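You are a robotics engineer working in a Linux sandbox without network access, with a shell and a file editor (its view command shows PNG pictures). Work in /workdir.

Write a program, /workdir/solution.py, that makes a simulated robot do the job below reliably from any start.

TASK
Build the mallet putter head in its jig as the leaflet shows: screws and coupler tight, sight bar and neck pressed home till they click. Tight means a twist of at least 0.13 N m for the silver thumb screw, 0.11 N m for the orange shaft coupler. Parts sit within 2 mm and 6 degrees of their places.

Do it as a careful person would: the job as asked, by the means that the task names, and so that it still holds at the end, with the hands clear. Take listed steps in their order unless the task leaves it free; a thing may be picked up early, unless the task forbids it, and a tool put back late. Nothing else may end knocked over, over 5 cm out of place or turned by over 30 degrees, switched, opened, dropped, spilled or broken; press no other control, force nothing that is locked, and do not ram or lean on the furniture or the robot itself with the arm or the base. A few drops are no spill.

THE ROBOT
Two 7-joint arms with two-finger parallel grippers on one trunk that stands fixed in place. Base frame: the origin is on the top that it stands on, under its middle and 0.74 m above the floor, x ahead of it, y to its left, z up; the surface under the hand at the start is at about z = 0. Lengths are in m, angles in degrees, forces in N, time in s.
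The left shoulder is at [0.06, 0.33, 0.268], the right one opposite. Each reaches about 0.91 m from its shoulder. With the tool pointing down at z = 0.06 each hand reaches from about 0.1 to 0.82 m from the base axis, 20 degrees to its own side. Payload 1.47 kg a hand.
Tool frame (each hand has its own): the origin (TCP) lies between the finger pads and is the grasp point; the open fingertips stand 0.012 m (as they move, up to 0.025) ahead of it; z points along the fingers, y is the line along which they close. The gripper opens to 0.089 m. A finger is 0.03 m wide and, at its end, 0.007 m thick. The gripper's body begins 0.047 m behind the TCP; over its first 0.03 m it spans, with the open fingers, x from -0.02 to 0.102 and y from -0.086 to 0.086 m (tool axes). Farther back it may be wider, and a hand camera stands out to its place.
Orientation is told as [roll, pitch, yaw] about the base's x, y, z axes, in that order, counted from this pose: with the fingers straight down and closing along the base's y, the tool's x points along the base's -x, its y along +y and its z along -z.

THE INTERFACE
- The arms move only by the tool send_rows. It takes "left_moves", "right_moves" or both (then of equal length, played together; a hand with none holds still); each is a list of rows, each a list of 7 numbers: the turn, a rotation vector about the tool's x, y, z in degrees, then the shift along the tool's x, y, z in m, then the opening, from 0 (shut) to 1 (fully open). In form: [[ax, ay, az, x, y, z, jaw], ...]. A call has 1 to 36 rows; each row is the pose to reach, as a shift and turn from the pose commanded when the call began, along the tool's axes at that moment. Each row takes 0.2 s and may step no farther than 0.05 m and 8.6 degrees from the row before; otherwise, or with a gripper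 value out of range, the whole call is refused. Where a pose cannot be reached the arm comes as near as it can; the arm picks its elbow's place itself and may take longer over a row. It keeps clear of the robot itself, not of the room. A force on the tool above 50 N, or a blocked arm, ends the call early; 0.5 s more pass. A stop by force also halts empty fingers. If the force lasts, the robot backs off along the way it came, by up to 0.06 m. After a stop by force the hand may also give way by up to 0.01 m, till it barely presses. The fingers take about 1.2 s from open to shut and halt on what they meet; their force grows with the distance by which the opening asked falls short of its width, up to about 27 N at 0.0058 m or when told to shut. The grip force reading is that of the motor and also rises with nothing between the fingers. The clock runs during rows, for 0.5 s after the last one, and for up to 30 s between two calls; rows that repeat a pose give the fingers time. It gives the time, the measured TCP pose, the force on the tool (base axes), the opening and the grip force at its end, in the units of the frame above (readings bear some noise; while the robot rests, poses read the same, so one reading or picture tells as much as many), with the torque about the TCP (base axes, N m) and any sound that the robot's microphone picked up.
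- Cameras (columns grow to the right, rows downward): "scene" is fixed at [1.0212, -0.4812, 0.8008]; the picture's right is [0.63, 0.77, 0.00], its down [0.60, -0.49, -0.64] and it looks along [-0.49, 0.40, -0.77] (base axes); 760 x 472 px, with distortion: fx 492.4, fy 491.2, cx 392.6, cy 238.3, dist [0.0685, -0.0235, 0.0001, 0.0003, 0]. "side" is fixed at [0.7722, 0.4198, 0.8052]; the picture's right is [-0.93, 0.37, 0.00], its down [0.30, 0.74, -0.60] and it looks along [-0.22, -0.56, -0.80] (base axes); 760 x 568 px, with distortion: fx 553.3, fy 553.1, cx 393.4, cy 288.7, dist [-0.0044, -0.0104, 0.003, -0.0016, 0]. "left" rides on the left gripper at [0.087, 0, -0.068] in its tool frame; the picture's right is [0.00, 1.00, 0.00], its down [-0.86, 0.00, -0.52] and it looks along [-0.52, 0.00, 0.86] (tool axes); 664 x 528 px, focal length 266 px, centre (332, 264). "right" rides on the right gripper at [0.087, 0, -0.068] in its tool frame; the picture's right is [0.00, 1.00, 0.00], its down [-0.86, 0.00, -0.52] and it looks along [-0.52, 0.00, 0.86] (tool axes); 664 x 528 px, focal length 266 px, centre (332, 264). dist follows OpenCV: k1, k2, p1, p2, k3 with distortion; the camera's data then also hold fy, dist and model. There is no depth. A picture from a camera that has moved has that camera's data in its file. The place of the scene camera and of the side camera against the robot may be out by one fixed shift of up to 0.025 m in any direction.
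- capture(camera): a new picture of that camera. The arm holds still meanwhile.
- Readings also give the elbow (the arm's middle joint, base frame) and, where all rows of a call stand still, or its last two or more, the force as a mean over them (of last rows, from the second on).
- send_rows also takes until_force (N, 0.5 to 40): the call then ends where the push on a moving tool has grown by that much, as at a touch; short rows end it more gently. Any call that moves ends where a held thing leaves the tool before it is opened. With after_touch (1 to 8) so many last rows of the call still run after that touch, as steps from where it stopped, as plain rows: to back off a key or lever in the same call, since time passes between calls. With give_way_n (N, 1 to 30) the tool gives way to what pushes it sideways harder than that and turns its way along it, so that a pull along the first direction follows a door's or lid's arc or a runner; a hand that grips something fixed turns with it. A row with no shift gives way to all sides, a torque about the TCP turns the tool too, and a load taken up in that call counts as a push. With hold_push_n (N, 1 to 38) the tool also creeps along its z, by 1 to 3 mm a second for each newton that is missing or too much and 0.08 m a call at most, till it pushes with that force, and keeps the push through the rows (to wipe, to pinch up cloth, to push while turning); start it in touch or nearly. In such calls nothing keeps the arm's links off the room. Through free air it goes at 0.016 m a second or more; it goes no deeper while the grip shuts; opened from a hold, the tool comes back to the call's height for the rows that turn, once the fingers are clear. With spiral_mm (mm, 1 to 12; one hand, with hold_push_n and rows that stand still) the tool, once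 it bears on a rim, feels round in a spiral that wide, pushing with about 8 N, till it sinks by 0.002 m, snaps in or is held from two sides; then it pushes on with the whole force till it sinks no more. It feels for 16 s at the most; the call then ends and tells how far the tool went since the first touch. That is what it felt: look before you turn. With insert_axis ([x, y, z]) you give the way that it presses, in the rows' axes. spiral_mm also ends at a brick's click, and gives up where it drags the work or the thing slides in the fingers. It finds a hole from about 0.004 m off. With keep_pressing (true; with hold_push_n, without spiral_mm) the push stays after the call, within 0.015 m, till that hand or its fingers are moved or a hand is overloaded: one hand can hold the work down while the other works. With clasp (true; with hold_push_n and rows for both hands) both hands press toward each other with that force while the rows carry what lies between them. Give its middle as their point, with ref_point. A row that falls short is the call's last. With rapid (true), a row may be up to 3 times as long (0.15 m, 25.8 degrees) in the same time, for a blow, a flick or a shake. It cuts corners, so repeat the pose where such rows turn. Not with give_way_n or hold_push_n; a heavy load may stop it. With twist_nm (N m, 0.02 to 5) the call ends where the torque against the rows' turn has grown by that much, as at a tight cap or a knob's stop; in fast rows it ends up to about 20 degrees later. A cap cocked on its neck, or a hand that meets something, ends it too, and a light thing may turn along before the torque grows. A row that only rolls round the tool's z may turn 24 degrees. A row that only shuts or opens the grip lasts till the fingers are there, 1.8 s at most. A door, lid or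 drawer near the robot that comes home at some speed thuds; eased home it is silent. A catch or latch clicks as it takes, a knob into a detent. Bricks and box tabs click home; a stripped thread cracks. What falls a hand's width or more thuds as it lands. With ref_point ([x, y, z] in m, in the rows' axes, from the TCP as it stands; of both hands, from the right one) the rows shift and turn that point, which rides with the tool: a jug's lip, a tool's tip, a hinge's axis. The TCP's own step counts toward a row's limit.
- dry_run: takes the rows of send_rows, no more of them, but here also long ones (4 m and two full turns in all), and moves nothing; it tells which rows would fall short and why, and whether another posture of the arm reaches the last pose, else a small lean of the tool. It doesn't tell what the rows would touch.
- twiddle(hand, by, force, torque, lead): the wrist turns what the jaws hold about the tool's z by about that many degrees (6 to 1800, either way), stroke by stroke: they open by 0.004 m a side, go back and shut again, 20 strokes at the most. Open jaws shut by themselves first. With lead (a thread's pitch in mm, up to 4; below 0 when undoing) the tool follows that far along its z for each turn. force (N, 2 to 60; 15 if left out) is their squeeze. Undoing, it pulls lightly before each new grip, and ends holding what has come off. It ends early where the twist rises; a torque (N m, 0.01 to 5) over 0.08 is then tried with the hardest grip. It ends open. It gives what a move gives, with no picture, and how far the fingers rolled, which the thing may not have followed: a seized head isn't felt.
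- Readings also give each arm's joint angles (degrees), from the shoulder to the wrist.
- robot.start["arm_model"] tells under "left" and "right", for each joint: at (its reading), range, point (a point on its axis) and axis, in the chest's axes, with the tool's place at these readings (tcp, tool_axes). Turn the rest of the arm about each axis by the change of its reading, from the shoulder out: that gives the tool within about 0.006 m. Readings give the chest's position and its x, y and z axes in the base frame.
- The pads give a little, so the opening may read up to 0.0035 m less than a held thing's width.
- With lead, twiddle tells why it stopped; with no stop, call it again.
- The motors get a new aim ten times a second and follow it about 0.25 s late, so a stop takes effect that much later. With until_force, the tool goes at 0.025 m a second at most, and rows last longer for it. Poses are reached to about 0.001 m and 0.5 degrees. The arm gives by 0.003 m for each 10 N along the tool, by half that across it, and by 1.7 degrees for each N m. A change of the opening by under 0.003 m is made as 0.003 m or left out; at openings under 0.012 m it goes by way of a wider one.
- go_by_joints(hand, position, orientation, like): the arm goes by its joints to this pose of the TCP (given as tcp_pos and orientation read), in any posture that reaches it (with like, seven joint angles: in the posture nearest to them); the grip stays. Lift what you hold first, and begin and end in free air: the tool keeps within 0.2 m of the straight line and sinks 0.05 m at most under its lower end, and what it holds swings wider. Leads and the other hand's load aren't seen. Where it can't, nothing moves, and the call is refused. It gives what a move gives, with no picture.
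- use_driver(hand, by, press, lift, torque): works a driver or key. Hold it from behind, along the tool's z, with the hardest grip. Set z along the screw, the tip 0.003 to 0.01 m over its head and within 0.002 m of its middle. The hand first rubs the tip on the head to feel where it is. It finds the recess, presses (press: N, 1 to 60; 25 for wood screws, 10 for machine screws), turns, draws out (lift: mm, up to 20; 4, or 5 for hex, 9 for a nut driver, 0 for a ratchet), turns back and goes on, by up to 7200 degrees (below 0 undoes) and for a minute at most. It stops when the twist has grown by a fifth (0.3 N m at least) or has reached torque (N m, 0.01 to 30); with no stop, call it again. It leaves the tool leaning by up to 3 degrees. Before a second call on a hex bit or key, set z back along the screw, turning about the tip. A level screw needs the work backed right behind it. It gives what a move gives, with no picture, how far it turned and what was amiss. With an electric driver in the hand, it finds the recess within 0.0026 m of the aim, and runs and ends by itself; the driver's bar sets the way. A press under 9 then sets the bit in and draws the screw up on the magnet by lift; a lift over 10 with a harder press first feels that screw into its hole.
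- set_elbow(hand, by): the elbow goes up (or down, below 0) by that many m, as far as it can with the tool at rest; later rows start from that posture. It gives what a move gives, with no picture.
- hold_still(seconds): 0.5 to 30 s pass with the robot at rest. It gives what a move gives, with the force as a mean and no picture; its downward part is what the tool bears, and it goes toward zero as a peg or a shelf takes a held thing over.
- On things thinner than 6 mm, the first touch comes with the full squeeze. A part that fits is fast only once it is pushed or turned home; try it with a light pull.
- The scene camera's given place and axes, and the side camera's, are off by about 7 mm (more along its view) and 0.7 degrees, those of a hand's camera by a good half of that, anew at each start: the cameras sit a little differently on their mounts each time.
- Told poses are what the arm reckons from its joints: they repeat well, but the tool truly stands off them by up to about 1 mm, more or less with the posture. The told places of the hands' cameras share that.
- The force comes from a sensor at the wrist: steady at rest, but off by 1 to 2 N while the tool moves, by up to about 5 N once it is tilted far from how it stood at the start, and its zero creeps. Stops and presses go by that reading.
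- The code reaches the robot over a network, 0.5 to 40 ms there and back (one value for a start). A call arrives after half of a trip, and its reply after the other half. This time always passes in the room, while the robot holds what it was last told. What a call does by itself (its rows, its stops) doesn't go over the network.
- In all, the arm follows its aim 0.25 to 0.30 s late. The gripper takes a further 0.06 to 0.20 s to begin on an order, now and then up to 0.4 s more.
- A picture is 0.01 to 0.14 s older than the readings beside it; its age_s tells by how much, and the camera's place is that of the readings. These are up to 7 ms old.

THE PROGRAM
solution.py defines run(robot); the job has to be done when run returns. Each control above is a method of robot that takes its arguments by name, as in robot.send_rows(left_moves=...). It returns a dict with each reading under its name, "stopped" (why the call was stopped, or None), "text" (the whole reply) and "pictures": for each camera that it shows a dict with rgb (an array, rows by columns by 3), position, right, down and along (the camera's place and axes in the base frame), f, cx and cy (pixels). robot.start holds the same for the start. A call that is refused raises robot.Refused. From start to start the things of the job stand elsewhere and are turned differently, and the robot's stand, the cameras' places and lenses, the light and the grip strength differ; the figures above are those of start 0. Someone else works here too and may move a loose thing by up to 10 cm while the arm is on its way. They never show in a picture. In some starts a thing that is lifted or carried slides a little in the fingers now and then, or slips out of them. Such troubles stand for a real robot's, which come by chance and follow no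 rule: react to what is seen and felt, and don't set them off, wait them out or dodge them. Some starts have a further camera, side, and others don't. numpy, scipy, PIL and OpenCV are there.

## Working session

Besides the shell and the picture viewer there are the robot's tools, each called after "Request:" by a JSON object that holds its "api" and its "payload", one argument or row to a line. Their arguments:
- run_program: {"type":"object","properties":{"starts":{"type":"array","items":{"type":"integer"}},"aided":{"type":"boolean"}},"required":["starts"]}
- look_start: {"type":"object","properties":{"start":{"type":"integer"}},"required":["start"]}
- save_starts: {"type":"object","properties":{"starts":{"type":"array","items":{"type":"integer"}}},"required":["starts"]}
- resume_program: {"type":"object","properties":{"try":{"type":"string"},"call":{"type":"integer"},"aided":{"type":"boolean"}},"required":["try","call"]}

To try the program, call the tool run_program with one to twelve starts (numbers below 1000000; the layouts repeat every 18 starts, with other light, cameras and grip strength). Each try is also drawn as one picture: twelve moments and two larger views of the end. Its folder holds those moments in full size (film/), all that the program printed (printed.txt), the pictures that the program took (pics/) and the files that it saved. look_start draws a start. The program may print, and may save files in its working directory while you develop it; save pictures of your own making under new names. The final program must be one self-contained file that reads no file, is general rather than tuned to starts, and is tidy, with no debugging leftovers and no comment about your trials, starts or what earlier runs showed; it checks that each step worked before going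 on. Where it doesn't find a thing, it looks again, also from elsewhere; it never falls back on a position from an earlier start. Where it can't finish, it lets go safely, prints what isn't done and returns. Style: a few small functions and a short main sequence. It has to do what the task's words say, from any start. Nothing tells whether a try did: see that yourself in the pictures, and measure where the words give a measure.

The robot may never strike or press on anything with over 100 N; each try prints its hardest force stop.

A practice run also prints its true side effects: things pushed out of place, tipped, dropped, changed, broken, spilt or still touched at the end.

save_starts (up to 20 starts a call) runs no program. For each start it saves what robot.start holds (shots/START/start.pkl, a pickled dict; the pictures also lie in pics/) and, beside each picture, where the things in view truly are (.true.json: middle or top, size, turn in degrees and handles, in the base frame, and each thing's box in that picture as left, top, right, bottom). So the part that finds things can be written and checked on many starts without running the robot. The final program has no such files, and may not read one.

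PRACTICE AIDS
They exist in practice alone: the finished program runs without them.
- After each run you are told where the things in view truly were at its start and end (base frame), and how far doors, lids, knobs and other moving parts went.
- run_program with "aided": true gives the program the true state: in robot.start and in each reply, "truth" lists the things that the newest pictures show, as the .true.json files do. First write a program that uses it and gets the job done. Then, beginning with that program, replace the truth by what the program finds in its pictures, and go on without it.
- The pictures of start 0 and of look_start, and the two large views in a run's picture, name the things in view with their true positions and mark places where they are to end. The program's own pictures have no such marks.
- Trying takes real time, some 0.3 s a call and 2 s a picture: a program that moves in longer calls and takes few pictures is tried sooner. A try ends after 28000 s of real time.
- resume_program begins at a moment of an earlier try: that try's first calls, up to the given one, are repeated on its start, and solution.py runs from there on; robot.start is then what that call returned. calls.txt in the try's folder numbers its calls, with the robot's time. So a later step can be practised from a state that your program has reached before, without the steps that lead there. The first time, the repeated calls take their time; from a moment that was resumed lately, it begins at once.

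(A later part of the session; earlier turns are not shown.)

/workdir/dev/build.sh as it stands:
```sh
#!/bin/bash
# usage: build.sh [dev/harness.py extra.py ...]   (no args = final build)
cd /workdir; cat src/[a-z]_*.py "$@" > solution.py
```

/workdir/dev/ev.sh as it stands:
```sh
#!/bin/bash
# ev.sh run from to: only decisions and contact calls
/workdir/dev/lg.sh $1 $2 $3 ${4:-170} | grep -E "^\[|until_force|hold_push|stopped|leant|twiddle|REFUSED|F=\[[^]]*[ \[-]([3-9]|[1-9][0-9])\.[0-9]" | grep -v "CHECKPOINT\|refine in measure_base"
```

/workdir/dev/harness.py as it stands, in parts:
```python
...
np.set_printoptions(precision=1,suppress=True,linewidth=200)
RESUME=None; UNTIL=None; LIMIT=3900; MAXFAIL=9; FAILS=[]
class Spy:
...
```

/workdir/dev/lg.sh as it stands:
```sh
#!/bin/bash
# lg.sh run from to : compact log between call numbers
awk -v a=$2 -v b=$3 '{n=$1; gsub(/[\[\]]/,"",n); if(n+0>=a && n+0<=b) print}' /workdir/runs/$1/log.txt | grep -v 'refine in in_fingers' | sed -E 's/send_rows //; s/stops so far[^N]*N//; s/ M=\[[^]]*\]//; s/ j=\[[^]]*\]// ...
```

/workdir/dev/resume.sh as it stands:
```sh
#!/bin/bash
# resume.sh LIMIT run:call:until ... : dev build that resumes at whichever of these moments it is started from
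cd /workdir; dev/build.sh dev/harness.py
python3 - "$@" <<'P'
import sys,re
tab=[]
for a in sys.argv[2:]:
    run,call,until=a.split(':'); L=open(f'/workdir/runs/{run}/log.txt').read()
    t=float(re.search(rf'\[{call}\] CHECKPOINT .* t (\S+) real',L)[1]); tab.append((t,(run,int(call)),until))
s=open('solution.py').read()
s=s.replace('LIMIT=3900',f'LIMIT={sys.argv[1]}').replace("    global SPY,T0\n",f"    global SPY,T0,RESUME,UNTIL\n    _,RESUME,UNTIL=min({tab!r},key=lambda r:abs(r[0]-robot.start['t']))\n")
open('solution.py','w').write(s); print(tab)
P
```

```bash
cd /workdir
rm -rf /tmp/src_022; cp -r src /tmp/src_022; dev/build.sh dev/harness.py; sed -i 's/LIMIT=3900/LIMIT=4600/' solution.py; python3 -c "import solution"; grep -c INJECT solution.py; df -h /workdir | tail -1
```

```text
0
/dev/vda        252G   11G   71G  13% /
```

Request:
{"api": "run_program", "payload": {
  "starts": [48,49,50,51,52,53,54,55,56,57,58,59],
  "aided": false
}}

```text
start 48: the program ran to its end; ended at 1046 s after 640 calls; force stops 0; side effects: pt screw is still touched; picture: runs/022_start48/film.png
truly, at the start (base frame, m): gold putter weight middle [0.653, -0.185, 0.008], turned 89.0 degrees; gold putter weight middle [0.584, -0.272, 0.017], turned -137.0 degrees; blue putter weight middle [0.454, -0.203, 0.008], turned 88.0 degrees; blue putter weight middle [0.583, -0.308, 0.017], turned -168.0 degrees; white face insert middle [0.606, -0.183, 0.017], turned 88.0 degrees; red damper strip middle [0.467, -0.375, 0.003], turned -175.0 degrees; green crown plate middle [0.507, -0.103, 0.021], turned -148.0 degrees; black ferrule middle [0.645, 0.237, 0.007], turned 91.0 degrees; silver thumb screw middle [0.507, 0.321, 0.019], turned 139.0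 degrees; silver thumb screw middle [0.487, 0.206, 0.019], turned -123.0 degrees; white sight bar middle [0.623, 0.307, 0.015], turned 177.0 degrees; gray putter neck middle [0.517, 0.265, 0.05], turned 90.0 degrees; orange shaft coupler middle [0.484, 0.142, 0.009], turned -79.0 degrees; putter weight board middle [0.548, -0.226, 0.008], turned 88.0 degrees; putter leaflet middle [0.243, 0.059, 0.133], turned 79.0 degrees; mallet head middle [0.527, 0.04, 0.023], turned 90.0 degrees
truly, at the end (base frame, m): gold putter weight middle [0.529, -0.01, 0.032], turned 39.0 degrees; gold putter weight middle [0.536, 0.07, 0.032], turned -141.0 degrees; blue putter weight middle [0.488, 0.017, 0.032], turned 117.0 degrees; blue putter weight middle [0.491, 0.051, 0.032], turned -133.0 degrees; white face insert middle [0.556, 0.028, 0.032], turned 85.0 degrees; red damper strip middle [0.546, 0.029, 0.032], turned -95.0 degrees; green crown plate middle [0.517, 0.031, 0.047], turned 85.0 degrees; black ferrule middle [0.645, 0.237, 0.007], turned 91.0 degrees; silver thumb screw middle [0.508, 0.0, 0.052], turned 112.0 degrees; silver thumb screw middle [0.489, 0.205, 0.019], turned -62.0 degrees; white sight bar middle [0.623, 0.307, 0.015], turned 177.0 degrees; gray putter neck middle [0.517, 0.265, 0.05], turned 90.0 degrees; orange shaft coupler middle [0.484, 0.142, 0.009], turned -79.0 degrees; mallet head middle [0.518, 0.031, 0.032], turned 85.0 degrees; putter jig middle [0.53, 0.04, 0.01], turned 90.0 degrees; putter weight board middle [0.548, -0.227, 0.008], turned 89.0 degrees
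[115] t=199.8 the damper slipped out of the fingers
[296] t=479.2 the gold weight slipped out of the fingers
[379] t=595.1 the thumb screw slipped out of the fingers
[444] t=707.4 the thumb screw did not go in
[453] t=721.8 the right hand did not get where it was to go
[476] t=754.9 the right hand did not get where it was to go
[479] t=763.9 the thumb screw slipped out of the fingers
[544] t=878.6 the thumb screw did not go in
[575] t=931.8 the thumb screw slipped out of the fingers
[640] t=1046.2 the thumb screw did not go in
dev limit

start 49: the program ran to its end; ended at 1334 s after 541 calls; force stops 0; side effects: none; picture: runs/022_start49/film.png
truly, at the start (base frame, m): gold putter weight middle [0.46, -0.312, 0.008], turned -29.0 degrees; gold putter weight middle [0.554, -0.18, 0.017], turned -52.0 degrees; blue putter weight middle [0.482, -0.259, 0.017], turned -79.0 degrees; blue putter weight middle [0.634, -0.171, 0.008], turned -35.0 degrees; white face insert middle [0.573, -0.121, 0.017], turned 90.0 degrees; red damper strip middle [0.563, -0.278, 0.017], turned -31.0 degrees; green crown plate middle [0.485, -0.099, 0.023], turned 90.0 degrees; black ferrule middle [0.594, 0.213, 0.018], turned -145.0 degrees; silver thumb screw middle [0.541, 0.19, 0.007], turned -126.0 degrees; silver thumb screw middle [0.65, 0.203, 0.007], turned -16.0 degrees; white sight bar middle [0.566, 0.366, 0.015], turned 13.0 degrees; gray putter neck middle [0.526, 0.313, 0.05], turned 86.0 degrees; orange shaft coupler middle [0.502, 0.27, 0.018], turned 88.0 degrees; mallet head middle [0.527, 0.09, 0.023], turned 90.0 degrees; putter jig middle [0.53, 0.09, 0.01], turned 90.0 degrees; putter leaflet middle [0.26, -0.025, 0.133], turned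 98.0 degrees
truly, at the end (base frame, m): gold putter weight middle [0.541, 0.05, 0.023], turned 62.0 degrees; gold putter weight middle [0.542, 0.13, 0.023], turned -45.0 degrees; blue putter weight middle [0.499, 0.108, 0.023], turned -29.0 degrees; blue putter weight middle [0.499, 0.074, 0.023], turned -89.0 degrees; white face insert middle [0.566, 0.09, 0.023], turned 89.0 degrees; red damper strip middle [0.556, 0.09, 0.023], turned 89.0 degrees; green crown plate middle [0.527, 0.09, 0.038], turned 88.0 degrees; black ferrule middle [0.573, 0.132, 0.078], turned 124.0 degrees; silver thumb screw middle [0.516, 0.056, 0.039], turned 85.0 degrees; silver thumb screw middle [0.517, 0.126, 0.039], turned -97.0 degrees; white sight bar middle [0.524, 0.091, 0.041], turned 88.0 degrees; gray putter neck middle [0.568, 0.133, 0.058], turned 90.0 degrees; orange shaft coupler middle [0.574, 0.133, 0.104], turned 29.0 degrees; putter weight board middle [0.516, -0.166, 0.008], turned 90.0 degrees; putter neck board middle [0.559, 0.311, 0.012], turned 86.0 degrees; putter leaflet middle [0.26, -0.025, 0.133], turned 98.0 degrees

start 50: the program ran to its end; ended at 1417 s after 577 calls; force stops 0; side effects: none; picture: runs/022_start50/film.png
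truly, at the start (base frame, m): gold putter weight middle [0.576, -0.382, 0.017], turned 136.0 degrees; gold putter weight middle [0.478, -0.358, 0.017], turned 101.0 degrees; blue putter weight middle [0.448, -0.391, 0.008], turned -94.0 degrees; blue putter weight middle [0.557, -0.283, 0.017], turned 88.0 degrees; white face insert middle [0.526, -0.406, 0.016], turned 119.0 degrees; red damper strip middle [0.606, -0.315, 0.017], turned 88.0 degrees; green crown plate middle [0.553, -0.18, 0.022], turned 176.0 degrees; black ferrule middle [0.555, 0.144, 0.018], turned -118.0 degrees; silver thumb screw middle [0.65, 0.348, 0.007], turned -147.0 degrees; silver thumb screw middle [0.601, 0.112, 0.019], turned -175.0 degrees; white sight bar middle [0.626, 0.167, 0.015], turned -94.0 degrees; gray putter neck middle [0.52, 0.206, 0.05], turned 89.0 degrees; orange shaft coupler middle [0.588, 0.233, 0.019], turned -89.0 degrees; putter leaflet middle [0.296, 0.094, 0.133], turned 101.0 degrees; mallet head middle [0.527, -0.01, 0.023], turned 90.0 degrees; putter weight board middle [0.552, -0.268, 0.008], turned 88.0 degrees
truly, at the end (base frame, m): gold putter weight middle [0.542, 0.031, 0.023], turned 135.0 degrees; gold putter weight middle [0.542, -0.05, 0.023], turned 100.0 degrees; blue putter weight middle [0.499, -0.027, 0.023], turned -123.0 degrees; blue putter weight middle [0.499, 0.007, 0.023], turned 128.0 degrees; white face insert middle [0.566, -0.01, 0.023], turned 90.0 degrees; red damper strip middle [0.556, -0.009, 0.023], turned 90.0 degrees; green crown plate middle [0.527, -0.01, 0.037], turned 90.0 degrees; black ferrule middle [0.572, 0.034, 0.078], turned -116.0 degrees; silver thumb screw middle [0.516, 0.025, 0.039], turned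 25.0 degrees; silver thumb screw middle [0.517, -0.045, 0.039], turned 148.0 degrees; white sight bar middle [0.523, -0.01, 0.041], turned -90.0 degrees; gray putter neck middle [0.567, 0.034, 0.058], turned 90.0 degrees; orange shaft coupler middle [0.573, 0.034, 0.104], turned 32.0 degrees; putter weight board middle [0.552, -0.268, 0.008], turned 88.0 degrees; putter neck board middle [0.553, 0.205, 0.012], turned 88.0 degrees; putter leaflet middle [0.296, 0.094, 0.133], turned 101.0 degrees
[233] t=351.1 the gold weight slipped out of the fingers

start 51: the program ran to its end; ended at 1528 s after 617 calls; force stops 0; side effects: none; picture: runs/022_start51/film.png
truly, at the start (base frame, m): gold putter weight middle [0.656, -0.218, 0.008], turned 88.0 degrees; gold putter weight middle [0.473, -0.203, 0.017], turned 44.0 degrees; blue putter weight middle [0.48, -0.27, 0.017], turned 73.0 degrees; blue putter weight middle [0.633, -0.094, 0.017], turned -96.0 degrees; white face insert middle [0.572, -0.299, 0.017], turned -19.0 degrees; red damper strip middle [0.605, -0.215, 0.017], turned 90.0 degrees; green crown plate middle [0.515, -0.076, 0.023], turned -169.0 degrees; black ferrule middle [0.453, 0.338, 0.007], turned 88.0 degrees; silver thumb screw middle [0.487, 0.282, 0.019], turned -147.0 degrees; silver thumb screw middle [0.546, 0.225, 0.019], turned 36.0 degrees; white sight bar middle [0.56, 0.311, 0.015], turned 175.0 degrees; gray putter neck middle [0.517, 0.315, 0.05], turned 90.0 degrees; orange shaft coupler middle [0.524, 0.277, 0.018], turned 52.0 degrees; putter leaflet middle [0.265, -0.016, 0.133], turned 88.0 degrees; putter weight board middle [0.55, -0.17, 0.008], turned 90.0 degrees; mallet head middle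 [0.527, 0.09, 0.023], turned 90.0 degrees
truly, at the end (base frame, m): gold putter weight middle [0.541, 0.049, 0.023], turned 6.0 degrees; gold putter weight middle [0.542, 0.129, 0.023], turned 43.0 degrees; blue putter weight middle [0.499, 0.107, 0.023], turned 107.0 degrees; blue putter weight middle [0.498, 0.073, 0.023], turned -145.0 degrees; white face insert middle [0.566, 0.089, 0.023], turned 89.0 degrees; red damper strip middle [0.555, 0.089, 0.023], turned 89.0 degrees; green crown plate middle [0.526, 0.089, 0.038], turned 89.0 degrees; black ferrule middle [0.573, 0.132, 0.078], turned 111.0 degrees; silver thumb screw middle [0.517, 0.125, 0.039], turned 136.0 degrees; silver thumb screw middle [0.516, 0.055, 0.039], turned -42.0 degrees; white sight bar middle [0.523, 0.089, 0.041], turned 89.0 degrees; gray putter neck middle [0.568, 0.132, 0.058], turned 89.0 degrees; orange shaft coupler middle [0.573, 0.132, 0.104], turned -60.0 degrees; putter weight board middle [0.55, -0.17, 0.008], turned 90.0 degrees; putter neck board middle [0.55, 0.315, 0.012], turned 90.0 degrees; putter leaflet middle [0.265, -0.016, 0.133], turned 88.0 degrees
[540] t=1243.5 the coupler slipped out of the fingers

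start 52: the program ran to its end; ended at 1268 s after 581 calls; force stops 0; side effects: none; picture: runs/022_start52/film.png
truly, at the start (base frame, m): gold putter weight middle [0.463, -0.359, 0.017], turned -129.0 degrees; gold putter weight middle [0.472, -0.278, 0.017], turned 109.0 degrees; blue putter weight middle [0.59, -0.366, 0.017], turned -31.0 degrees; blue putter weight middle [0.493, -0.237, 0.017], turned 142.0 degrees; white face insert middle [0.574, -0.173, 0.017], turned 119.0 degrees; red damper strip middle [0.547, -0.394, 0.017], turned 121.0 degrees; green crown plate middle [0.454, -0.139, 0.016], turned 159.0 degrees; black ferrule middle [0.545, 0.297, 0.018], turned 29.0 degrees; silver thumb screw middle [0.618, 0.294, 0.019], turned 114.0 degrees; silver thumb screw middle [0.506, 0.123, 0.019], turned -159.0 degrees; white sight bar middle [0.584, 0.098, 0.009], turned 42.0 degrees; gray putter neck middle [0.517, 0.211, 0.05], turned 96.0 degrees; orange shaft coupler middle [0.503, 0.319, 0.013], turned 26.0 degrees; putter neck board middle [0.551, 0.214, 0.012], turned 96.0 degrees; putter leaflet middle [0.252, -0.029, 0.133], turned 85.0 degrees; putter weight board middle [0.545, -0.263, 0.008], turned 91.0 degrees
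truly, at the end (base frame, m): gold putter weight middle [0.541, 0.031, 0.023], turned -119.0 degrees; gold putter weight middle [0.542, -0.05, 0.023], turned 119.0 degrees; blue putter weight middle [0.498, 0.007, 0.023], turned 20.0 degrees; blue putter weight middle [0.499, -0.027, 0.023], turned 109.0 degrees; white face insert middle [0.566, -0.009, 0.023], turned 90.0 degrees; red damper strip middle [0.556, -0.009, 0.023], turned -90.0 degrees; green crown plate middle [0.527, -0.01, 0.038], turned 90.0 degrees; black ferrule middle [0.573, 0.034, 0.078], turned 27.0 degrees; silver thumb screw middle [0.517, -0.045, 0.039], turned 149.0 degrees; silver thumb screw middle [0.516, 0.025, 0.039], turned 146.0 degrees; white sight bar middle [0.524, -0.01, 0.041], turned -90.0 degrees; gray putter neck middle [0.567, 0.034, 0.058], turned 90.0 degrees; orange shaft coupler middle [0.572, 0.034, 0.104], turned -104.0 degrees; putter weight board middle [0.545, -0.263, 0.008], turned 91.0 degrees; putter neck board middle [0.55, 0.214, 0.012], turned 96.0 degrees
[423] t=908.5 the neck slipped out of the fingers

start 53: the program ran to its end; ended at 1342 s after 574 calls; force stops 0; side effects: none; picture: runs/022_start53/film.png
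truly, at the start (base frame, m): gold putter weight middle [0.418, -0.224, 0.017], turned 65.0 degrees; gold putter weight middle [0.618, -0.336, 0.008], turned -101.0 degrees; blue putter weight middle [0.594, -0.146, 0.008], turned -80.0 degrees; blue putter weight middle [0.525, -0.373, 0.008], turned 180.0 degrees; white face insert middle [0.595, -0.229, 0.004], turned 91.0 degrees; red damper strip middle [0.408, -0.361, 0.008], turned -95.0 degrees; green crown plate middle [0.467, -0.122, 0.022], turned -136.0 degrees; black ferrule middle [0.42, 0.175, 0.009], turned -59.0 degrees; silver thumb screw middle [0.578, 0.2, 0.019], turned 142.0 degrees; silver thumb screw middle [0.497, 0.203, 0.019], turned 148.0 degrees; white sight bar middle [0.57, 0.298, 0.015], turned 60.0 degrees; gray putter neck middle [0.476, 0.247, 0.05], turned 93.0 degrees; orange shaft coupler middle [0.548, 0.342, 0.018], turned -154.0 degrees; putter weight board middle [0.5, -0.22, 0.008], turned 90.0 degrees; mallet head middle [0.477, 0.04, 0.023], turned 90.0 degrees; putter jig middle [0.48, 0.04, 0.01], turned 90.0 degrees
truly, at the end (base frame, m): gold putter weight middle [0.492, 0.081, 0.023], turned 63.0 degrees; gold putter weight middle [0.492, 0.0, 0.023], turned -100.0 degrees; blue putter weight middle [0.449, 0.023, 0.023], turned -82.0 degrees; blue putter weight middle [0.449, 0.057, 0.023], turned 14.0 degrees; white face insert middle [0.516, 0.041, 0.023], turned 90.0 degrees; red damper strip middle [0.506, 0.041, 0.023], turned 90.0 degrees; green crown plate middle [0.477, 0.041, 0.038], turned 90.0 degrees; black ferrule middle [0.523, 0.084, 0.078], turned -56.0 degrees; silver thumb screw middle [0.467, 0.006, 0.039], turned 171.0 degrees; silver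 thumb screw middle [0.467, 0.076, 0.039], turned 145.0 degrees; white sight bar middle [0.474, 0.041, 0.041], turned 90.0 degrees; gray putter neck middle [0.518, 0.083, 0.058], turned 90.0 degrees; orange shaft coupler middle [0.523, 0.083, 0.104], turned 31.0 degrees; putter weight board middle [0.5, -0.22, 0.008], turned 90.0 degrees; putter neck board middle [0.509, 0.249, 0.012], turned 92.0 degrees
[325] t=484.2 the thumb screw slipped out of the fingers

start 54: the program ran to its end; ended at 1429 s after 576 calls; force stops 0; side effects: none; picture: runs/022_start54/film.png
truly, at the start (base frame, m): gold putter weight middle [0.637, -0.423, 0.017], turned -144.0 degrees; gold putter weight middle [0.597, -0.428, 0.017], turned -12.0 degrees; blue putter weight middle [0.572, -0.28, 0.017], turned 167.0 degrees; blue putter weight middle [0.535, -0.424, 0.017], turned -112.0 degrees; white face insert middle [0.617, -0.274, 0.017], turned 91.0 degrees; red damper strip middle [0.499, -0.451, 0.017], turned -82.0 degrees; green crown plate middle [0.492, -0.19, 0.02], turned 31.0 degrees; black ferrule middle [0.486, 0.22, 0.018], turned -176.0 degrees; silver thumb screw middle [0.624, 0.211, 0.019], turned 130.0 degrees; silver thumb screw middle [0.532, 0.067, 0.019], turned 38.0 degrees; white sight bar middle [0.576, 0.14, 0.015], turned -86.0 degrees; gray putter neck middle [0.517, 0.165, 0.05], turned 90.0 degrees; orange shaft coupler middle [0.671, 0.238, 0.009], turned 160.0 degrees; putter leaflet middle [0.245, -0.021, 0.133], turned 103.0 degrees; mallet head middle [0.527, -0.06, 0.023], turned 90.0 degrees; putter neck board middle [0.55, 0.165, 0.012], turned 90.0 degrees
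truly, at the end (base frame, m): gold putter weight middle [0.541, -0.1, 0.023], turned -154.0 degrees; gold putter weight middle [0.542, -0.02, 0.023], turned -9.0 degrees; blue putter weight middle [0.499, -0.076, 0.023], turned 130.0 degrees; blue putter weight middle [0.499, -0.042, 0.023], turned -72.0 degrees; white face insert middle [0.566, -0.06, 0.023], turned 89.0 degrees; red damper strip middle [0.556, -0.06, 0.023], turned 89.0 degrees; green crown plate middle [0.527, -0.059, 0.038], turned 89.0 degrees; black ferrule middle [0.573, -0.017, 0.078], turned -178.0 degrees; silver thumb screw middle [0.517, -0.025, 0.039], turned 140.0 degrees; silver thumb screw middle [0.516, -0.095, 0.039], turned 129.0 degrees; white sight bar middle [0.524, -0.059, 0.041], turned -91.0 degrees; gray putter neck middle [0.568, -0.017, 0.058], turned 89.0 degrees; orange shaft coupler middle [0.573, -0.017, 0.104], turned -66.0 degrees; putter weight board middle [0.561, -0.319, 0.008], turned 91.0 degrees; putter neck board middle [0.55, 0.165, 0.012], turned 90.0 degrees
[98] t=145.0 the damper slipped out of the fingers
[124] t=190.9 the fingers missed the damper

start 55: the program ran to its end; ended at 1364 s after 537 calls; force stops 0; side effects: none; picture: runs/022_start55/film.png
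truly, at the start (base frame, m): gold putter weight middle [0.535, -0.288, 0.017], turned -112.0 degrees; gold putter weight middle [0.659, -0.198, 0.008], turned 85.0 degrees; blue putter weight middle [0.629, -0.16, 0.017], turned 157.0 degrees; blue putter weight middle [0.455, -0.228, 0.008], turned 100.0 degrees; white face insert middle [0.604, -0.289, 0.017], turned -2.0 degrees; red damper strip middle [0.484, -0.044, 0.017], turned 138.0 degrees; green crown plate middle [0.613, -0.083, 0.019], turned 0.0 degrees; black ferrule middle [0.485, 0.412, 0.018], turned -149.0 degrees; silver thumb screw middle [0.569, 0.363, 0.019], turned 31.0 degrees; silver thumb screw middle [0.49, 0.214, 0.019], turned 35.0 degrees; white sight bar middle [0.664, 0.212, 0.006], turned -158.0 degrees; gray putter neck middle [0.517, 0.315, 0.05], turned 90.0 degrees; orange shaft coupler middle [0.531, 0.283, 0.019], turned 110.0 degrees; mallet head middle [0.527, 0.09, 0.023], turned 90.0 degrees; putter jig middle [0.53, 0.09, 0.01], turned 90.0 degrees; putter leaflet middle [0.26, -0.008, 0.133], turned 81.0 degrees
truly, at the end (base frame, m): gold putter weight middle [0.541, 0.05, 0.023], turned -114.0 degrees; gold putter weight middle [0.542, 0.13, 0.023], turned 45.0 degrees; blue putter weight middle [0.498, 0.073, 0.023], turned 109.0 degrees; blue putter weight middle [0.499, 0.107, 0.023], turned 148.0 degrees; white face insert middle [0.566, 0.09, 0.023], turned 89.0 degrees; red damper strip middle [0.556, 0.09, 0.023], turned 89.0 degrees; green crown plate middle [0.527, 0.09, 0.038], turned 89.0 degrees; black ferrule middle [0.573, 0.132, 0.078], turned -143.0 degrees; silver thumb screw middle [0.517, 0.126, 0.039], turned -66.0 degrees; silver thumb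 screw middle [0.516, 0.056, 0.039], turned 128.0 degrees; white sight bar middle [0.524, 0.09, 0.041], turned -91.0 degrees; gray putter neck middle [0.568, 0.133, 0.058], turned 89.0 degrees; orange shaft coupler middle [0.573, 0.133, 0.104], turned 32.0 degrees; putter weight board middle [0.55, -0.17, 0.008], turned 90.0 degrees; putter neck board middle [0.55, 0.315, 0.012], turned 90.0 degrees; putter leaflet middle [0.26, -0.008, 0.133], turned 81.0 degrees

start 56: the program ran to its end; ended at 1576 s after 714 calls; force stops 0; side effects: none; picture: runs/022_start56/film.png
truly, at the start (base frame, m): gold putter weight middle [0.562, -0.299, 0.017], turned 64.0 degrees; gold putter weight middle [0.502, -0.293, 0.017], turned 154.0 degrees; blue putter weight middle [0.459, -0.317, 0.008], turned -101.0 degrees; blue putter weight middle [0.618, -0.291, 0.017], turned -23.0 degrees; white face insert middle [0.585, -0.099, 0.017], turned -102.0 degrees; red damper strip middle [0.48, -0.029, 0.008], turned 2.0 degrees; green crown plate middle [0.513, -0.113, 0.023], turned 92.0 degrees; black ferrule middle [0.483, 0.217, 0.018], turned 7.0 degrees; silver thumb screw middle [0.535, 0.358, 0.019], turned -41.0 degrees; silver thumb screw middle [0.503, 0.191, 0.01], turned 56.0 degrees; white sight bar middle [0.498, 0.408, 0.015], turned 70.0 degrees; gray putter neck middle [0.52, 0.311, 0.05], turned 89.0 degrees; orange shaft coupler middle [0.497, 0.364, 0.019], turned -99.0 degrees; putter leaflet middle [0.241, 0.073, 0.133], turned 91.0 degrees; putter weight board middle [0.547, -0.179, 0.008], turned 92.0 degrees; mallet head middle [0.527, 0.09, 0.023], turned 90.0 degrees
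truly, at the end (base frame, m): gold putter weight middle [0.543, 0.13, 0.023], turned 62.0 degrees; gold putter weight middle [0.542, 0.05, 0.023], turned 152.0 degrees; blue putter weight middle [0.499, 0.107, 0.023], turned -66.0 degrees; blue putter weight middle [0.499, 0.073, 0.023], turned -132.0 degrees; white face insert middle [0.566, 0.09, 0.023], turned 90.0 degrees; red damper strip middle [0.556, 0.09, 0.023], turned 90.0 degrees; green crown plate middle [0.527, 0.09, 0.038], turned 90.0 degrees; black ferrule middle [0.464, 0.206, 0.007], turned -61.0 degrees; silver thumb screw middle [0.534, 0.356, 0.019], turned -104.0 degrees; silver thumb screw middle [0.304, 0.297, 0.01], turned -91.0 degrees; white sight bar middle [0.498, 0.408, 0.015], turned 70.0 degrees; gray putter neck middle [0.52, 0.311, 0.05], turned 89.0 degrees; orange shaft coupler middle [0.5, 0.363, 0.018], turned -19.0 degrees; mallet head middle [0.527, 0.09, 0.023], turned 90.0 degrees; putter jig middle [0.53, 0.09, 0.01], turned 90.0 degrees; putter neck board middle [0.554, 0.31, 0.012], turned 89.0 degrees
[130] t=206.4 the blue weight slipped out of the fingers
[157] t=245.7 the blue weight slipped out of the fingers
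[326] t=477.1 the fingers missed the thumb screw
[353] t=543.7 the thumb screw slipped out of the fingers
[410] t=702.9 the fingers missed the thumb screw
[490] t=927.5 the thumb screw is no longer where it was
[530] t=1043.5 the fingers missed the thumb screw
[582] t=1179.8 the thumb screw is no longer where it was
[662] t=1405.5 the thumb screw is no longer where it was
[714] t=1575.7 the thumb screw is no longer where it was
dev limit

start 57: the program ran to its end; ended at 1424 s after 645 calls; force stops 0; side effects: none; picture: runs/022_start57/film.png
truly, at the start (base frame, m): gold putter weight middle [0.456, -0.27, 0.008], turned 36.0 degrees; gold putter weight middle [0.474, -0.341, 0.017], turned 52.0 degrees; blue putter weight middle [0.526, -0.326, 0.017], turned -38.0 degrees; blue putter weight middle [0.676, -0.231, 0.008], turned 59.0 degrees; white face insert middle [0.613, -0.374, 0.008], turned -27.0 degrees; red damper strip middle [0.622, -0.306, 0.017], turned -167.0 degrees; green crown plate middle [0.503, -0.142, 0.023], turned -120.0 degrees; black ferrule middle [0.593, 0.351, 0.018], turned 27.0 degrees; silver thumb screw middle [0.487, 0.172, 0.019], turned -47.0 degrees; silver thumb screw middle [0.619, 0.2, 0.019], turned 102.0 degrees; white sight bar middle [0.493, 0.375, 0.006], turned -82.0 degrees; gray putter neck middle [0.506, 0.246, 0.05], turned 98.0 degrees; orange shaft coupler middle [0.59, 0.159, 0.019], turned 142.0 degrees; putter leaflet middle [0.261, 0.069, 0.133], turned 100.0 degrees; mallet head middle [0.527, 0.04, 0.023], turned 90.0 degrees; putter jig middle [0.53, 0.04, 0.01], turned 90.0 degrees
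truly, at the end (base frame, m): gold putter weight middle [0.541, 0.0, 0.023], turned -49.0 degrees; gold putter weight middle [0.542, 0.08, 0.023], turned 44.0 degrees; blue putter weight middle [0.499, 0.057, 0.023], turned -3.0 degrees; blue putter weight middle [0.499, 0.024, 0.023], turned 17.0 degrees; white face insert middle [0.566, 0.04, 0.023], turned 89.0 degrees; red damper strip middle [0.556, 0.04, 0.023], turned 89.0 degrees; green crown plate middle [0.527, 0.041, 0.038], turned 88.0 degrees; black ferrule middle [0.573, 0.083, 0.078], turned 26.0 degrees; silver thumb screw middle [0.516, 0.005, 0.039], turned -141.0 degrees; silver thumb screw middle [0.517, 0.075, 0.039], turned 123.0 degrees; white sight bar middle [0.524, 0.041, 0.041], turned 88.0 degrees; gray putter neck middle [0.568, 0.083, 0.058], turned 89.0 degrees; orange shaft coupler middle [0.573, 0.082, 0.104], turned 122.0 degrees; putter weight board middle [0.558, -0.215, 0.008], turned 90.0 degrees; putter neck board middle [0.539, 0.252, 0.012], turned 98.0 degrees
[205] t=317.1 the gold weight slipped out of the fingers
[317] t=472.7 the thumb screw slipped out of the fingers
[556] t=1187.0 the coupler slipped out of the fingers
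[582] t=1225.0 the fingers missed the coupler

start 58: the program ran to its end; ended at 1479 s after 597 calls; force stops 0; side effects: none; picture: runs/022_start58/film.png
truly, at the start (base frame, m): gold putter weight middle [0.435, -0.18, 0.008], turned -66.0 degrees; gold putter weight middle [0.631, -0.148, 0.017], turned -93.0 degrees; blue putter weight middle [0.648, -0.18, 0.008], turned 67.0 degrees; blue putter weight middle [0.6, -0.246, 0.017], turned 163.0 degrees; white face insert middle [0.613, -0.081, 0.017], turned 88.0 degrees; red damper strip middle [0.519, -0.246, 0.017], turned -139.0 degrees; green crown plate middle [0.501, 0.001, 0.021], turned -100.0 degrees; black ferrule middle [0.585, 0.379, 0.018], turned 70.0 degrees; silver thumb screw middle [0.566, 0.238, 0.007], turned -124.0 degrees; silver thumb screw middle [0.574, 0.498, 0.007], turned -66.0 degrees; white sight bar middle [0.608, 0.344, 0.015], turned 80.0 degrees; gray putter neck middle [0.537, 0.362, 0.05], turned 80.0 degrees; orange shaft coupler middle [0.524, 0.326, 0.019], turned 25.0 degrees; mallet head middle [0.527, 0.14, 0.023], turned 90.0 degrees; putter neck board middle [0.57, 0.356, 0.012], turned 80.0 degrees; putter jig middle [0.53, 0.14, 0.01], turned 90.0 degrees
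truly, at the end (base frame, m): gold putter weight middle [0.541, 0.099, 0.023], turned -74.0 degrees; gold putter weight middle [0.543, 0.18, 0.023], turned -105.0 degrees; blue putter weight middle [0.499, 0.157, 0.023], turned 57.0 degrees; blue putter weight middle [0.498, 0.123, 0.023], turned 106.0 degrees; white face insert middle [0.566, 0.139, 0.023], turned 89.0 degrees; red damper strip middle [0.556, 0.139, 0.023], turned -91.0 degrees; green crown plate middle [0.527, 0.14, 0.038], turned 88.0 degrees; black ferrule middle [0.573, 0.182, 0.078], turned 65.0 degrees; silver thumb screw middle [0.516, 0.105, 0.039], turned 100.0 degrees; silver thumb screw middle [0.517, 0.175, 0.039], turned 84.0 degrees; white sight bar middle [0.524, 0.14, 0.041], turned 88.0 degrees; gray putter neck middle [0.568, 0.182, 0.058], turned 88.0 degrees; orange shaft coupler middle [0.574, 0.182, 0.104], turned 74.0 degrees; putter weight board middle [0.555, -0.124, 0.008], turned 88.0 degrees; putter neck board middle [0.57, 0.356, 0.012], turned 80.0 degrees
[520] t=1204.6 the coupler is no longer where it was

start 59: the program ran to its end; ended at 1446 s after 609 calls; force stops 0; side effects: none; picture: runs/022_start59/film.png
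truly, at the start (base frame, m): gold putter weight middle [0.43, -0.093, 0.017], turned 6.0 degrees; gold putter weight middle [0.57, -0.235, 0.017], turned 133.0 degrees; blue putter weight middle [0.444, -0.278, 0.008], turned 175.0 degrees; blue putter weight middle [0.422, -0.203, 0.017], turned 112.0 degrees; white face insert middle [0.613, -0.118, 0.008], turned -73.0 degrees; red damper strip middle [0.542, -0.116, 0.017], turned -90.0 degrees; green crown plate middle [0.438, 0.008, 0.021], turned -75.0 degrees; black ferrule middle [0.524, 0.474, 0.007], turned 172.0 degrees; silver thumb screw middle [0.447, 0.525, 0.01], turned 66.0 degrees; silver thumb screw middle [0.551, 0.295, 0.019], turned 32.0 degrees; white sight bar middle [0.572, 0.375, 0.015], turned -27.0 degrees; gray putter neck middle [0.465, 0.361, 0.05], turned 81.0 degrees; orange shaft coupler middle [0.475, 0.403, 0.018], turned 164.0 degrees; mallet head middle [0.477, 0.14, 0.023], turned 90.0 degrees; putter leaflet middle [0.226, 0.02, 0.133], turned 99.0 degrees; putter jig middle [0.48, 0.14, 0.01], turned 90.0 degrees
truly, at the end (base frame, m): gold putter weight middle [0.491, 0.099, 0.023], turned -36.0 degrees; gold putter weight middle [0.493, 0.18, 0.023], turned 132.0 degrees; blue putter weight middle [0.449, 0.123, 0.023], turned -55.0 degrees; blue putter weight middle [0.449, 0.157, 0.023], turned 147.0 degrees; white face insert middle [0.516, 0.139, 0.023], turned 89.0 degrees; red damper strip middle [0.506, 0.139, 0.023], turned 89.0 degrees; green crown plate middle [0.478, 0.14, 0.038], turned 88.0 degrees; black ferrule middle [0.524, 0.182, 0.078], turned 111.0 degrees; silver thumb screw middle [0.467, 0.175, 0.039], turned -83.0 degrees; silver thumb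 screw middle [0.466, 0.105, 0.039], turned -62.0 degrees; white sight bar middle [0.474, 0.14, 0.041], turned -92.0 degrees; gray putter neck middle [0.518, 0.182, 0.058], turned 89.0 degrees; orange shaft coupler middle [0.523, 0.182, 0.104], turned 167.0 degrees; putter weight board middle [0.5, -0.12, 0.008], turned 90.0 degrees; putter neck board middle [0.497, 0.357, 0.012], turned 81.0 degrees; putter leaflet middle [0.226, 0.02, 0.133], turned 99.0 degrees
[531] t=1213.8 the coupler is no longer where it was
```

```bash
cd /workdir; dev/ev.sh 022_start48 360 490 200
```

```text
[367] check crown 1.35 [0.5 0.2 0.1] [0.2 0.3 0.3] home True
[368] grip thumb screw left 10.3 w26.5+8 tilt90 at[-20.6 0. 13.2] final=False -> None
[374] locate thumb screw 1.33 [516.8 312.5 22.2] tilt 97.1 yaw -37.3 moved [ 0. -0. 0.5]
[374] grip thumb screw left 10.3 w26.5+8 tilt90 at[-20.6 0. 13.2] final=False -> None
 376 t=589.9 l {'until_force': 5} p=[504.8 321.8 41. ] o=[ 7. 0.4 -130.5] F=[-0.2 0.1 -0.1] w=34.6/0.0 
 379 t=595.1 l p=[505.5 434.3 58.6] o=[ 0.1 0.1 -130.4] F=[ 0.6 0.1 -0.3] w=0.0/17.4 heard: thud stopped in row 10 : the held thing left the tool
[379] FAILED Failed('the thumb screw slipped out of the fingers')
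[395] find thumb screw 1.24 [521. 422.9 1.3] tilt 63.7 yaw 94.7
[395] grip thumb screw left 29.5 w19.4+8 tilt72 at[-19.8 0. 28.7] final=False -> None
[401] locate thumb screw 1.16 [521.2 422.2 1.6] tilt 64.8 yaw -88.5 moved [ 0.2 -0.6 0.1]
[401] grip thumb screw left 29.3 w19.4+8 tilt72 at[19.8 0. 28.7] final=False -> None
 403 t=630.8 l {'until_force': 5} p=[509.2 434. 31.8] o=[ 4.3 -7.4 140.9] F=[ 0.2 -0.3 -0.5] w=28.1/0.1 
 407 t=637.5 l {'until_force': 2.5} p=[494. 444.7 30.7] o=[ 0.2 18.2 141.2] F=[-0.4 0.1 0. ] w=19.4/20.8 stopped in row 2 : FORCE
[409] PUT ASIDE
[409] grip thumb screw left 6.2 w9.6+8 tilt90 at[20.6 0. -0.5] final=False -> w19.4+8 tilt0 at[ 0. 0. 43.1] final=True
[415] locate thumb screw 1.07 [515.6 428.2 8.7] tilt 88.1 yaw -125.6 moved [-0.1 1.7 -1.6]
[415] grip thumb screw left 6.4 w9.6+8 tilt90 at[20.6 0. -0.5] final=False -> w19.4+8 tilt0 at[ 0. 0. 43.1] final=True
 417 t=649.3 l {'until_force': 5} p=[515.6 425.8 29.3] o=[ -5.8 -1.9 139.5] F=[-0.2 0. -0.5] w=17.9/0.0 
[428] in_fingers thumb screw 0.47 slid [ 0.7 -0.1 -1.4] [-0. 3.9 -0.1]
 430 t=673.0 r {'until_force': 5} p=[525.9 -4.9 202.1] o=[ 22.4 47. -73.2] F=[-1. -1.4 0.7] w=27.7/0.0 
[441] in_fingers thumb screw 0.52 slid [0.9 0.1 1.6] [ 0.2 2.8 -0. ]
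[442] tool [517.4 4.9 68.9] short 0
 443 t=690.3 r {'until_force': 4} p=[517.8 4.9 76.8] o=[ 0. -0.1 -150.1] F=[-0.8 -0.9 1.7] w=17.9/20.9 stopped in row 2 : FORCE
 444 t=707.4 r {'hold_push_n': 8, 'spiral_mm': 4} p=[517.8 4.7 76.4] o=[ 0. 0.3 -150. ] F=[ 1.2 -2.4 7.4] w=17.9/20.9 the right tool went since the first touch: [0.0, -0.0003, -0.0004] 
[444] FAILED Failed('the thumb screw did not go in')
[452] in_fingers thumb screw 0.42 slid [-0.8 -0. 2.2] [ 0.1 -12.5 0. ]
 453 t=721.8 r p=[513.6 2.7 90.3] o=[ 0.2 12.8 -150.2] F=[-2.1 -2.5 7.7] w=17.9/21.2 
[453] FAILED Failed('the right hand did not get where it was to go')
 457 t=731.3 r {'until_force': 2.5} p=[ 505.5 -430.3 46.6] o=[ 0.1 12.4 89.9] F=[-1.2 -0.8 2.3] w=17.9/20.8 stopped in row 2 : FORCE
[459] PUT ASIDE
[459] grip thumb screw right 0.0 w19.4+8 tilt0 at[ 0. 0. 43.1] final=True -> None
[465] locate thumb screw 1.19 [ 503.6 -433. -0. ] tilt 3.0 yaw -65.3 moved [-1.8 2. -1.8]
[465] grip thumb screw right 0.0 w19.4+8 tilt0 at[ 0. 0. 43.1] final=True -> None
 467 t=744.3 r {'until_force': 5} p=[ 503.7 -433.9 44.1] o=[ -0.2 -0.2 -179.6] F=[-0.7 -0.8 1.4] w=27.7/0.1 
[475] in_fingers thumb screw 0.48 slid [ 0.5 -0. 0.1] [ 0.1 -1.6 0. ]
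 476 t=754.9 r p=[517.3 5.2 88.1] o=[ 0.2 0.2 -150.3] F=[-1. -1.9 6.4] w=18.6/21.1 
[476] FAILED Failed('the right hand did not get where it was to go')
 479 t=763.9 r p=[484.5 -59.6 90.6] o=[ -0.1 0. -150.2] F=[-1.2 -1.2 1.1] w=0.0/16.9 stopped in row 16 : the held thing left the tool
[479] FAILED Failed('the thumb screw slipped out of the fingers')
```

```bash
cd /workdir; dev/ev.sh 022_start56 300 720 170
```

```text
[306] in_fingers crown 0.57 slid [-0.3 0.4 0.2] [ 0.4 -0.3 -0.1]
[307] tool [526.5 89.4 62. ] short 0
 308 t=431.0 r {'until_force': 4} p=[526.7 89.5 62. ] o=[ 0.1 0. 179.9] F=[0. 0.1 0.1] w=11.9/22.2 
[316] check crown 1.59 [0. 0.1 0. ] [-0.1 0. -0.1] home True
[317] grip thumb screw left 26.0 w26.5+5 tilt90 at[-23.6 14. 13.2] final=False -> None
[323] locate thumb screw 1.46 [493.4 198.8 13.1] tilt 97.2 yaw 140.3 moved [0.6 0.2 0.7]
[323] grip thumb screw left 23.9 w26.5+5 tilt90 at[-22.1 14. 13.2] final=False -> None
 325 t=476.1 l {'until_force': 5} p=[515.4 200.1 39.2] o=[ -8.3 -0.5 -127.4] F=[-0.1 -0.1 0.9] w=31.3/0.1 stopped in row 2 : FORCE
[326] FAILED Failed('the fingers missed the thumb screw')
[342] find thumb screw 1.55 [493. 198. 11.6] tilt 95.7 yaw 69.0
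[342] grip thumb screw left 31.2 w19.4+5 tilt108 at[-27.5 0. 24.9] final=False -> None
[348] locate thumb screw 1.61 [493.5 198.3 12.4] tilt 96.1 yaw -143.8 moved [0.3 0. 0.6]
[348] grip thumb screw left 28.1 w19.4+5 tilt120 at[27.6 0. 22.5] final=False -> None
 350 t=539.4 l {'until_force': 5} p=[517.8 190.3 35.8] o=[ 21.9 22.1 152.9] F=[-0.3 0.2 -0.1] w=24.5/0.0 
 353 t=543.7 l p=[518.9 209.4 139.9] o=[ 20.2 22.9 152.9] F=[-0.4 -0.1 -0.1] w=0.0/18.2 stopped in row 4 : the held thing left the tool
[353] FAILED Failed('the thumb screw slipped out of the fingers')
[369] find thumb screw 0.84 [568.1 105.6 25.2] tilt 99.4 yaw 179.0
[383] find thumb screw 0.90 [588.4 115.9 20.5] tilt 93.4 yaw 89.5
[399] find thumb screw 1.10 [611. 79.3 15.2] tilt 83.4 yaw -72.5
[400] grip thumb screw left 11.0 w9.6+8 tilt90 at[23.6 0. -0.5] final=False -> w19.4+8 tilt0 at[ 0. 0. 43.1] final=True
[406] locate thumb screw 0.81 [584.2 77.3 24.9] tilt 97.3 yaw 179.9 moved [-0.5 -2. 6.4]
[406] grip thumb screw left 10.6 w19.4+8 tilt96 at[-21.2 0. 25.1] final=False -> None
 408 t=700.0 l {'until_force': 5} p=[610.9 77. 42.7] o=[ 0.2 -1.3 179.8] F=[-0.3 0.1 -0.5] w=28.1/0.1 
[410] FAILED Failed('the fingers missed the thumb screw')
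[426] find thumb screw 0.83 [552.2 143.4 24.4] tilt 36.1 yaw -133.7
[440] find thumb screw 0.86 [592.7 126.3 34.7] tilt 125.3 yaw -108.3
[455] find thumb screw 0.85 [470.9 154.3 37.8] tilt 124.7 yaw -63.6
[470] find thumb screw 0.88 [593.7 148.8 23.5] tilt 119.6 yaw -180.0
[484] find thumb screw 1.04 [601.9 115.9 33. ] tilt 115.0 yaw -150.1
[484] grip thumb screw left 8.3 w9.6+8 tilt96 at[-19.2 0. -2.6] final=False -> w19.4+8 tilt0 at[ 0. 0. 43.1] final=True
[490] locate thumb screw 0.66 [610.3 97.6 10.8] tilt 71.8 yaw 168.1 moved [ -1.1 -5.6 -12.4]
[490] FAILED Failed('the thumb screw is no longer where it was')
[506] find thumb screw 0.79 [593.2 114.4 35.2] tilt 147.7 yaw 43.0
[520] find thumb screw 1.05 [586.3 32.7 19.4] tilt 66.7 yaw 62.0
[520] grip thumb screw left inf None -> None
[526] locate thumb screw 0.82 [573.6 49.7 22.4] tilt 67.8 yaw -92.6 moved [-8.9 -6.8 2.8]
[526] grip thumb screw left 19.7 w19.4+8 tilt72 at[-15.9 0. 40.6] final=False -> None
 528 t=1040.3 l {'until_force': 5} p=[572.2 18. 52.4] o=[ -0.8 -4.6 -90.5] F=[-0.1 0.2 -0.7] w=27.4/0.1 
[530] FAILED Failed('the fingers missed the thumb screw')
[546] find thumb screw 0.93 [540. 168.4 26.4] tilt 65.2 yaw 138.3
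[560] find thumb screw 0.84 [589.9 87.9 15.5] tilt 66.3 yaw 62.5
[575] find thumb screw 1.13 [611.6 69.3 20.2] tilt 82.4 yaw 110.0
[576] grip thumb screw left 6.6 w9.6+8 tilt90 at[-20.6 0. -0.5] final=False -> w19.4+8 tilt0 at[ 0. 0. 43.1] final=True
[582] locate thumb screw 0.73 [584.1 77.7 24.3] tilt 97.5 yaw -179.2 moved [-1.2 8.4 0.5]
[582] FAILED Failed('the thumb screw is no longer where it was')
[598] find thumb screw 0.76 [591. 95.7 35.3] tilt 176.7 yaw 96.5
[612] find thumb screw 0.95 [481.9 20.3 16.7] tilt 28.9 yaw 98.0
[627] find thumb screw 0.90 [591.7 60.6 36.1] tilt 157.2 yaw 96.0
[642] find thumb screw 0.79 [588.8 118.9 16. ] tilt 31.3 yaw 177.4
[656] find thumb screw 0.97 [606.9 99.9 41.2] tilt 148.2 yaw -124.9
[656] grip thumb screw left 8.8 w9.6+8 tilt168 at[ -0.3 0. -10.7] final=False -> w19.4+8 tilt0 at[ 0. 0. 44.6] final=True
[662] locate thumb screw 0.70 [587.6 102.1 10.1] tilt 59.8 yaw -65.1 moved [ -7.9 -5.7 -13.1]
[662] FAILED Failed('the thumb screw is no longer where it was')
[678] find thumb screw 0.83 [568.4 101.1 28. ] tilt 101.7 yaw -178.6
[692] find thumb screw 0.85 [583.9 100. 8.6] tilt 35.9 yaw -83.4
[707] find thumb screw 0.95 [567.3 75.4 23.8] tilt 100.5 yaw -179.2
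[708] grip thumb screw left 29.0 w19.4+5 tilt96 at[-24.2 0. 24.8] final=False -> None
[714] locate thumb screw 0.68 [568.9 81.3 24.8] tilt 67.2 yaw 170.4 moved [-4.5 -4.7 8.5]
[714] FAILED Failed('the thumb screw is no longer where it was')
[714] END by limit
[714] END ['thumb screw', 'thumb screw', 'sight bar', 'neck', 'ferrule', 'coupler'] real 2965 rss 322
```

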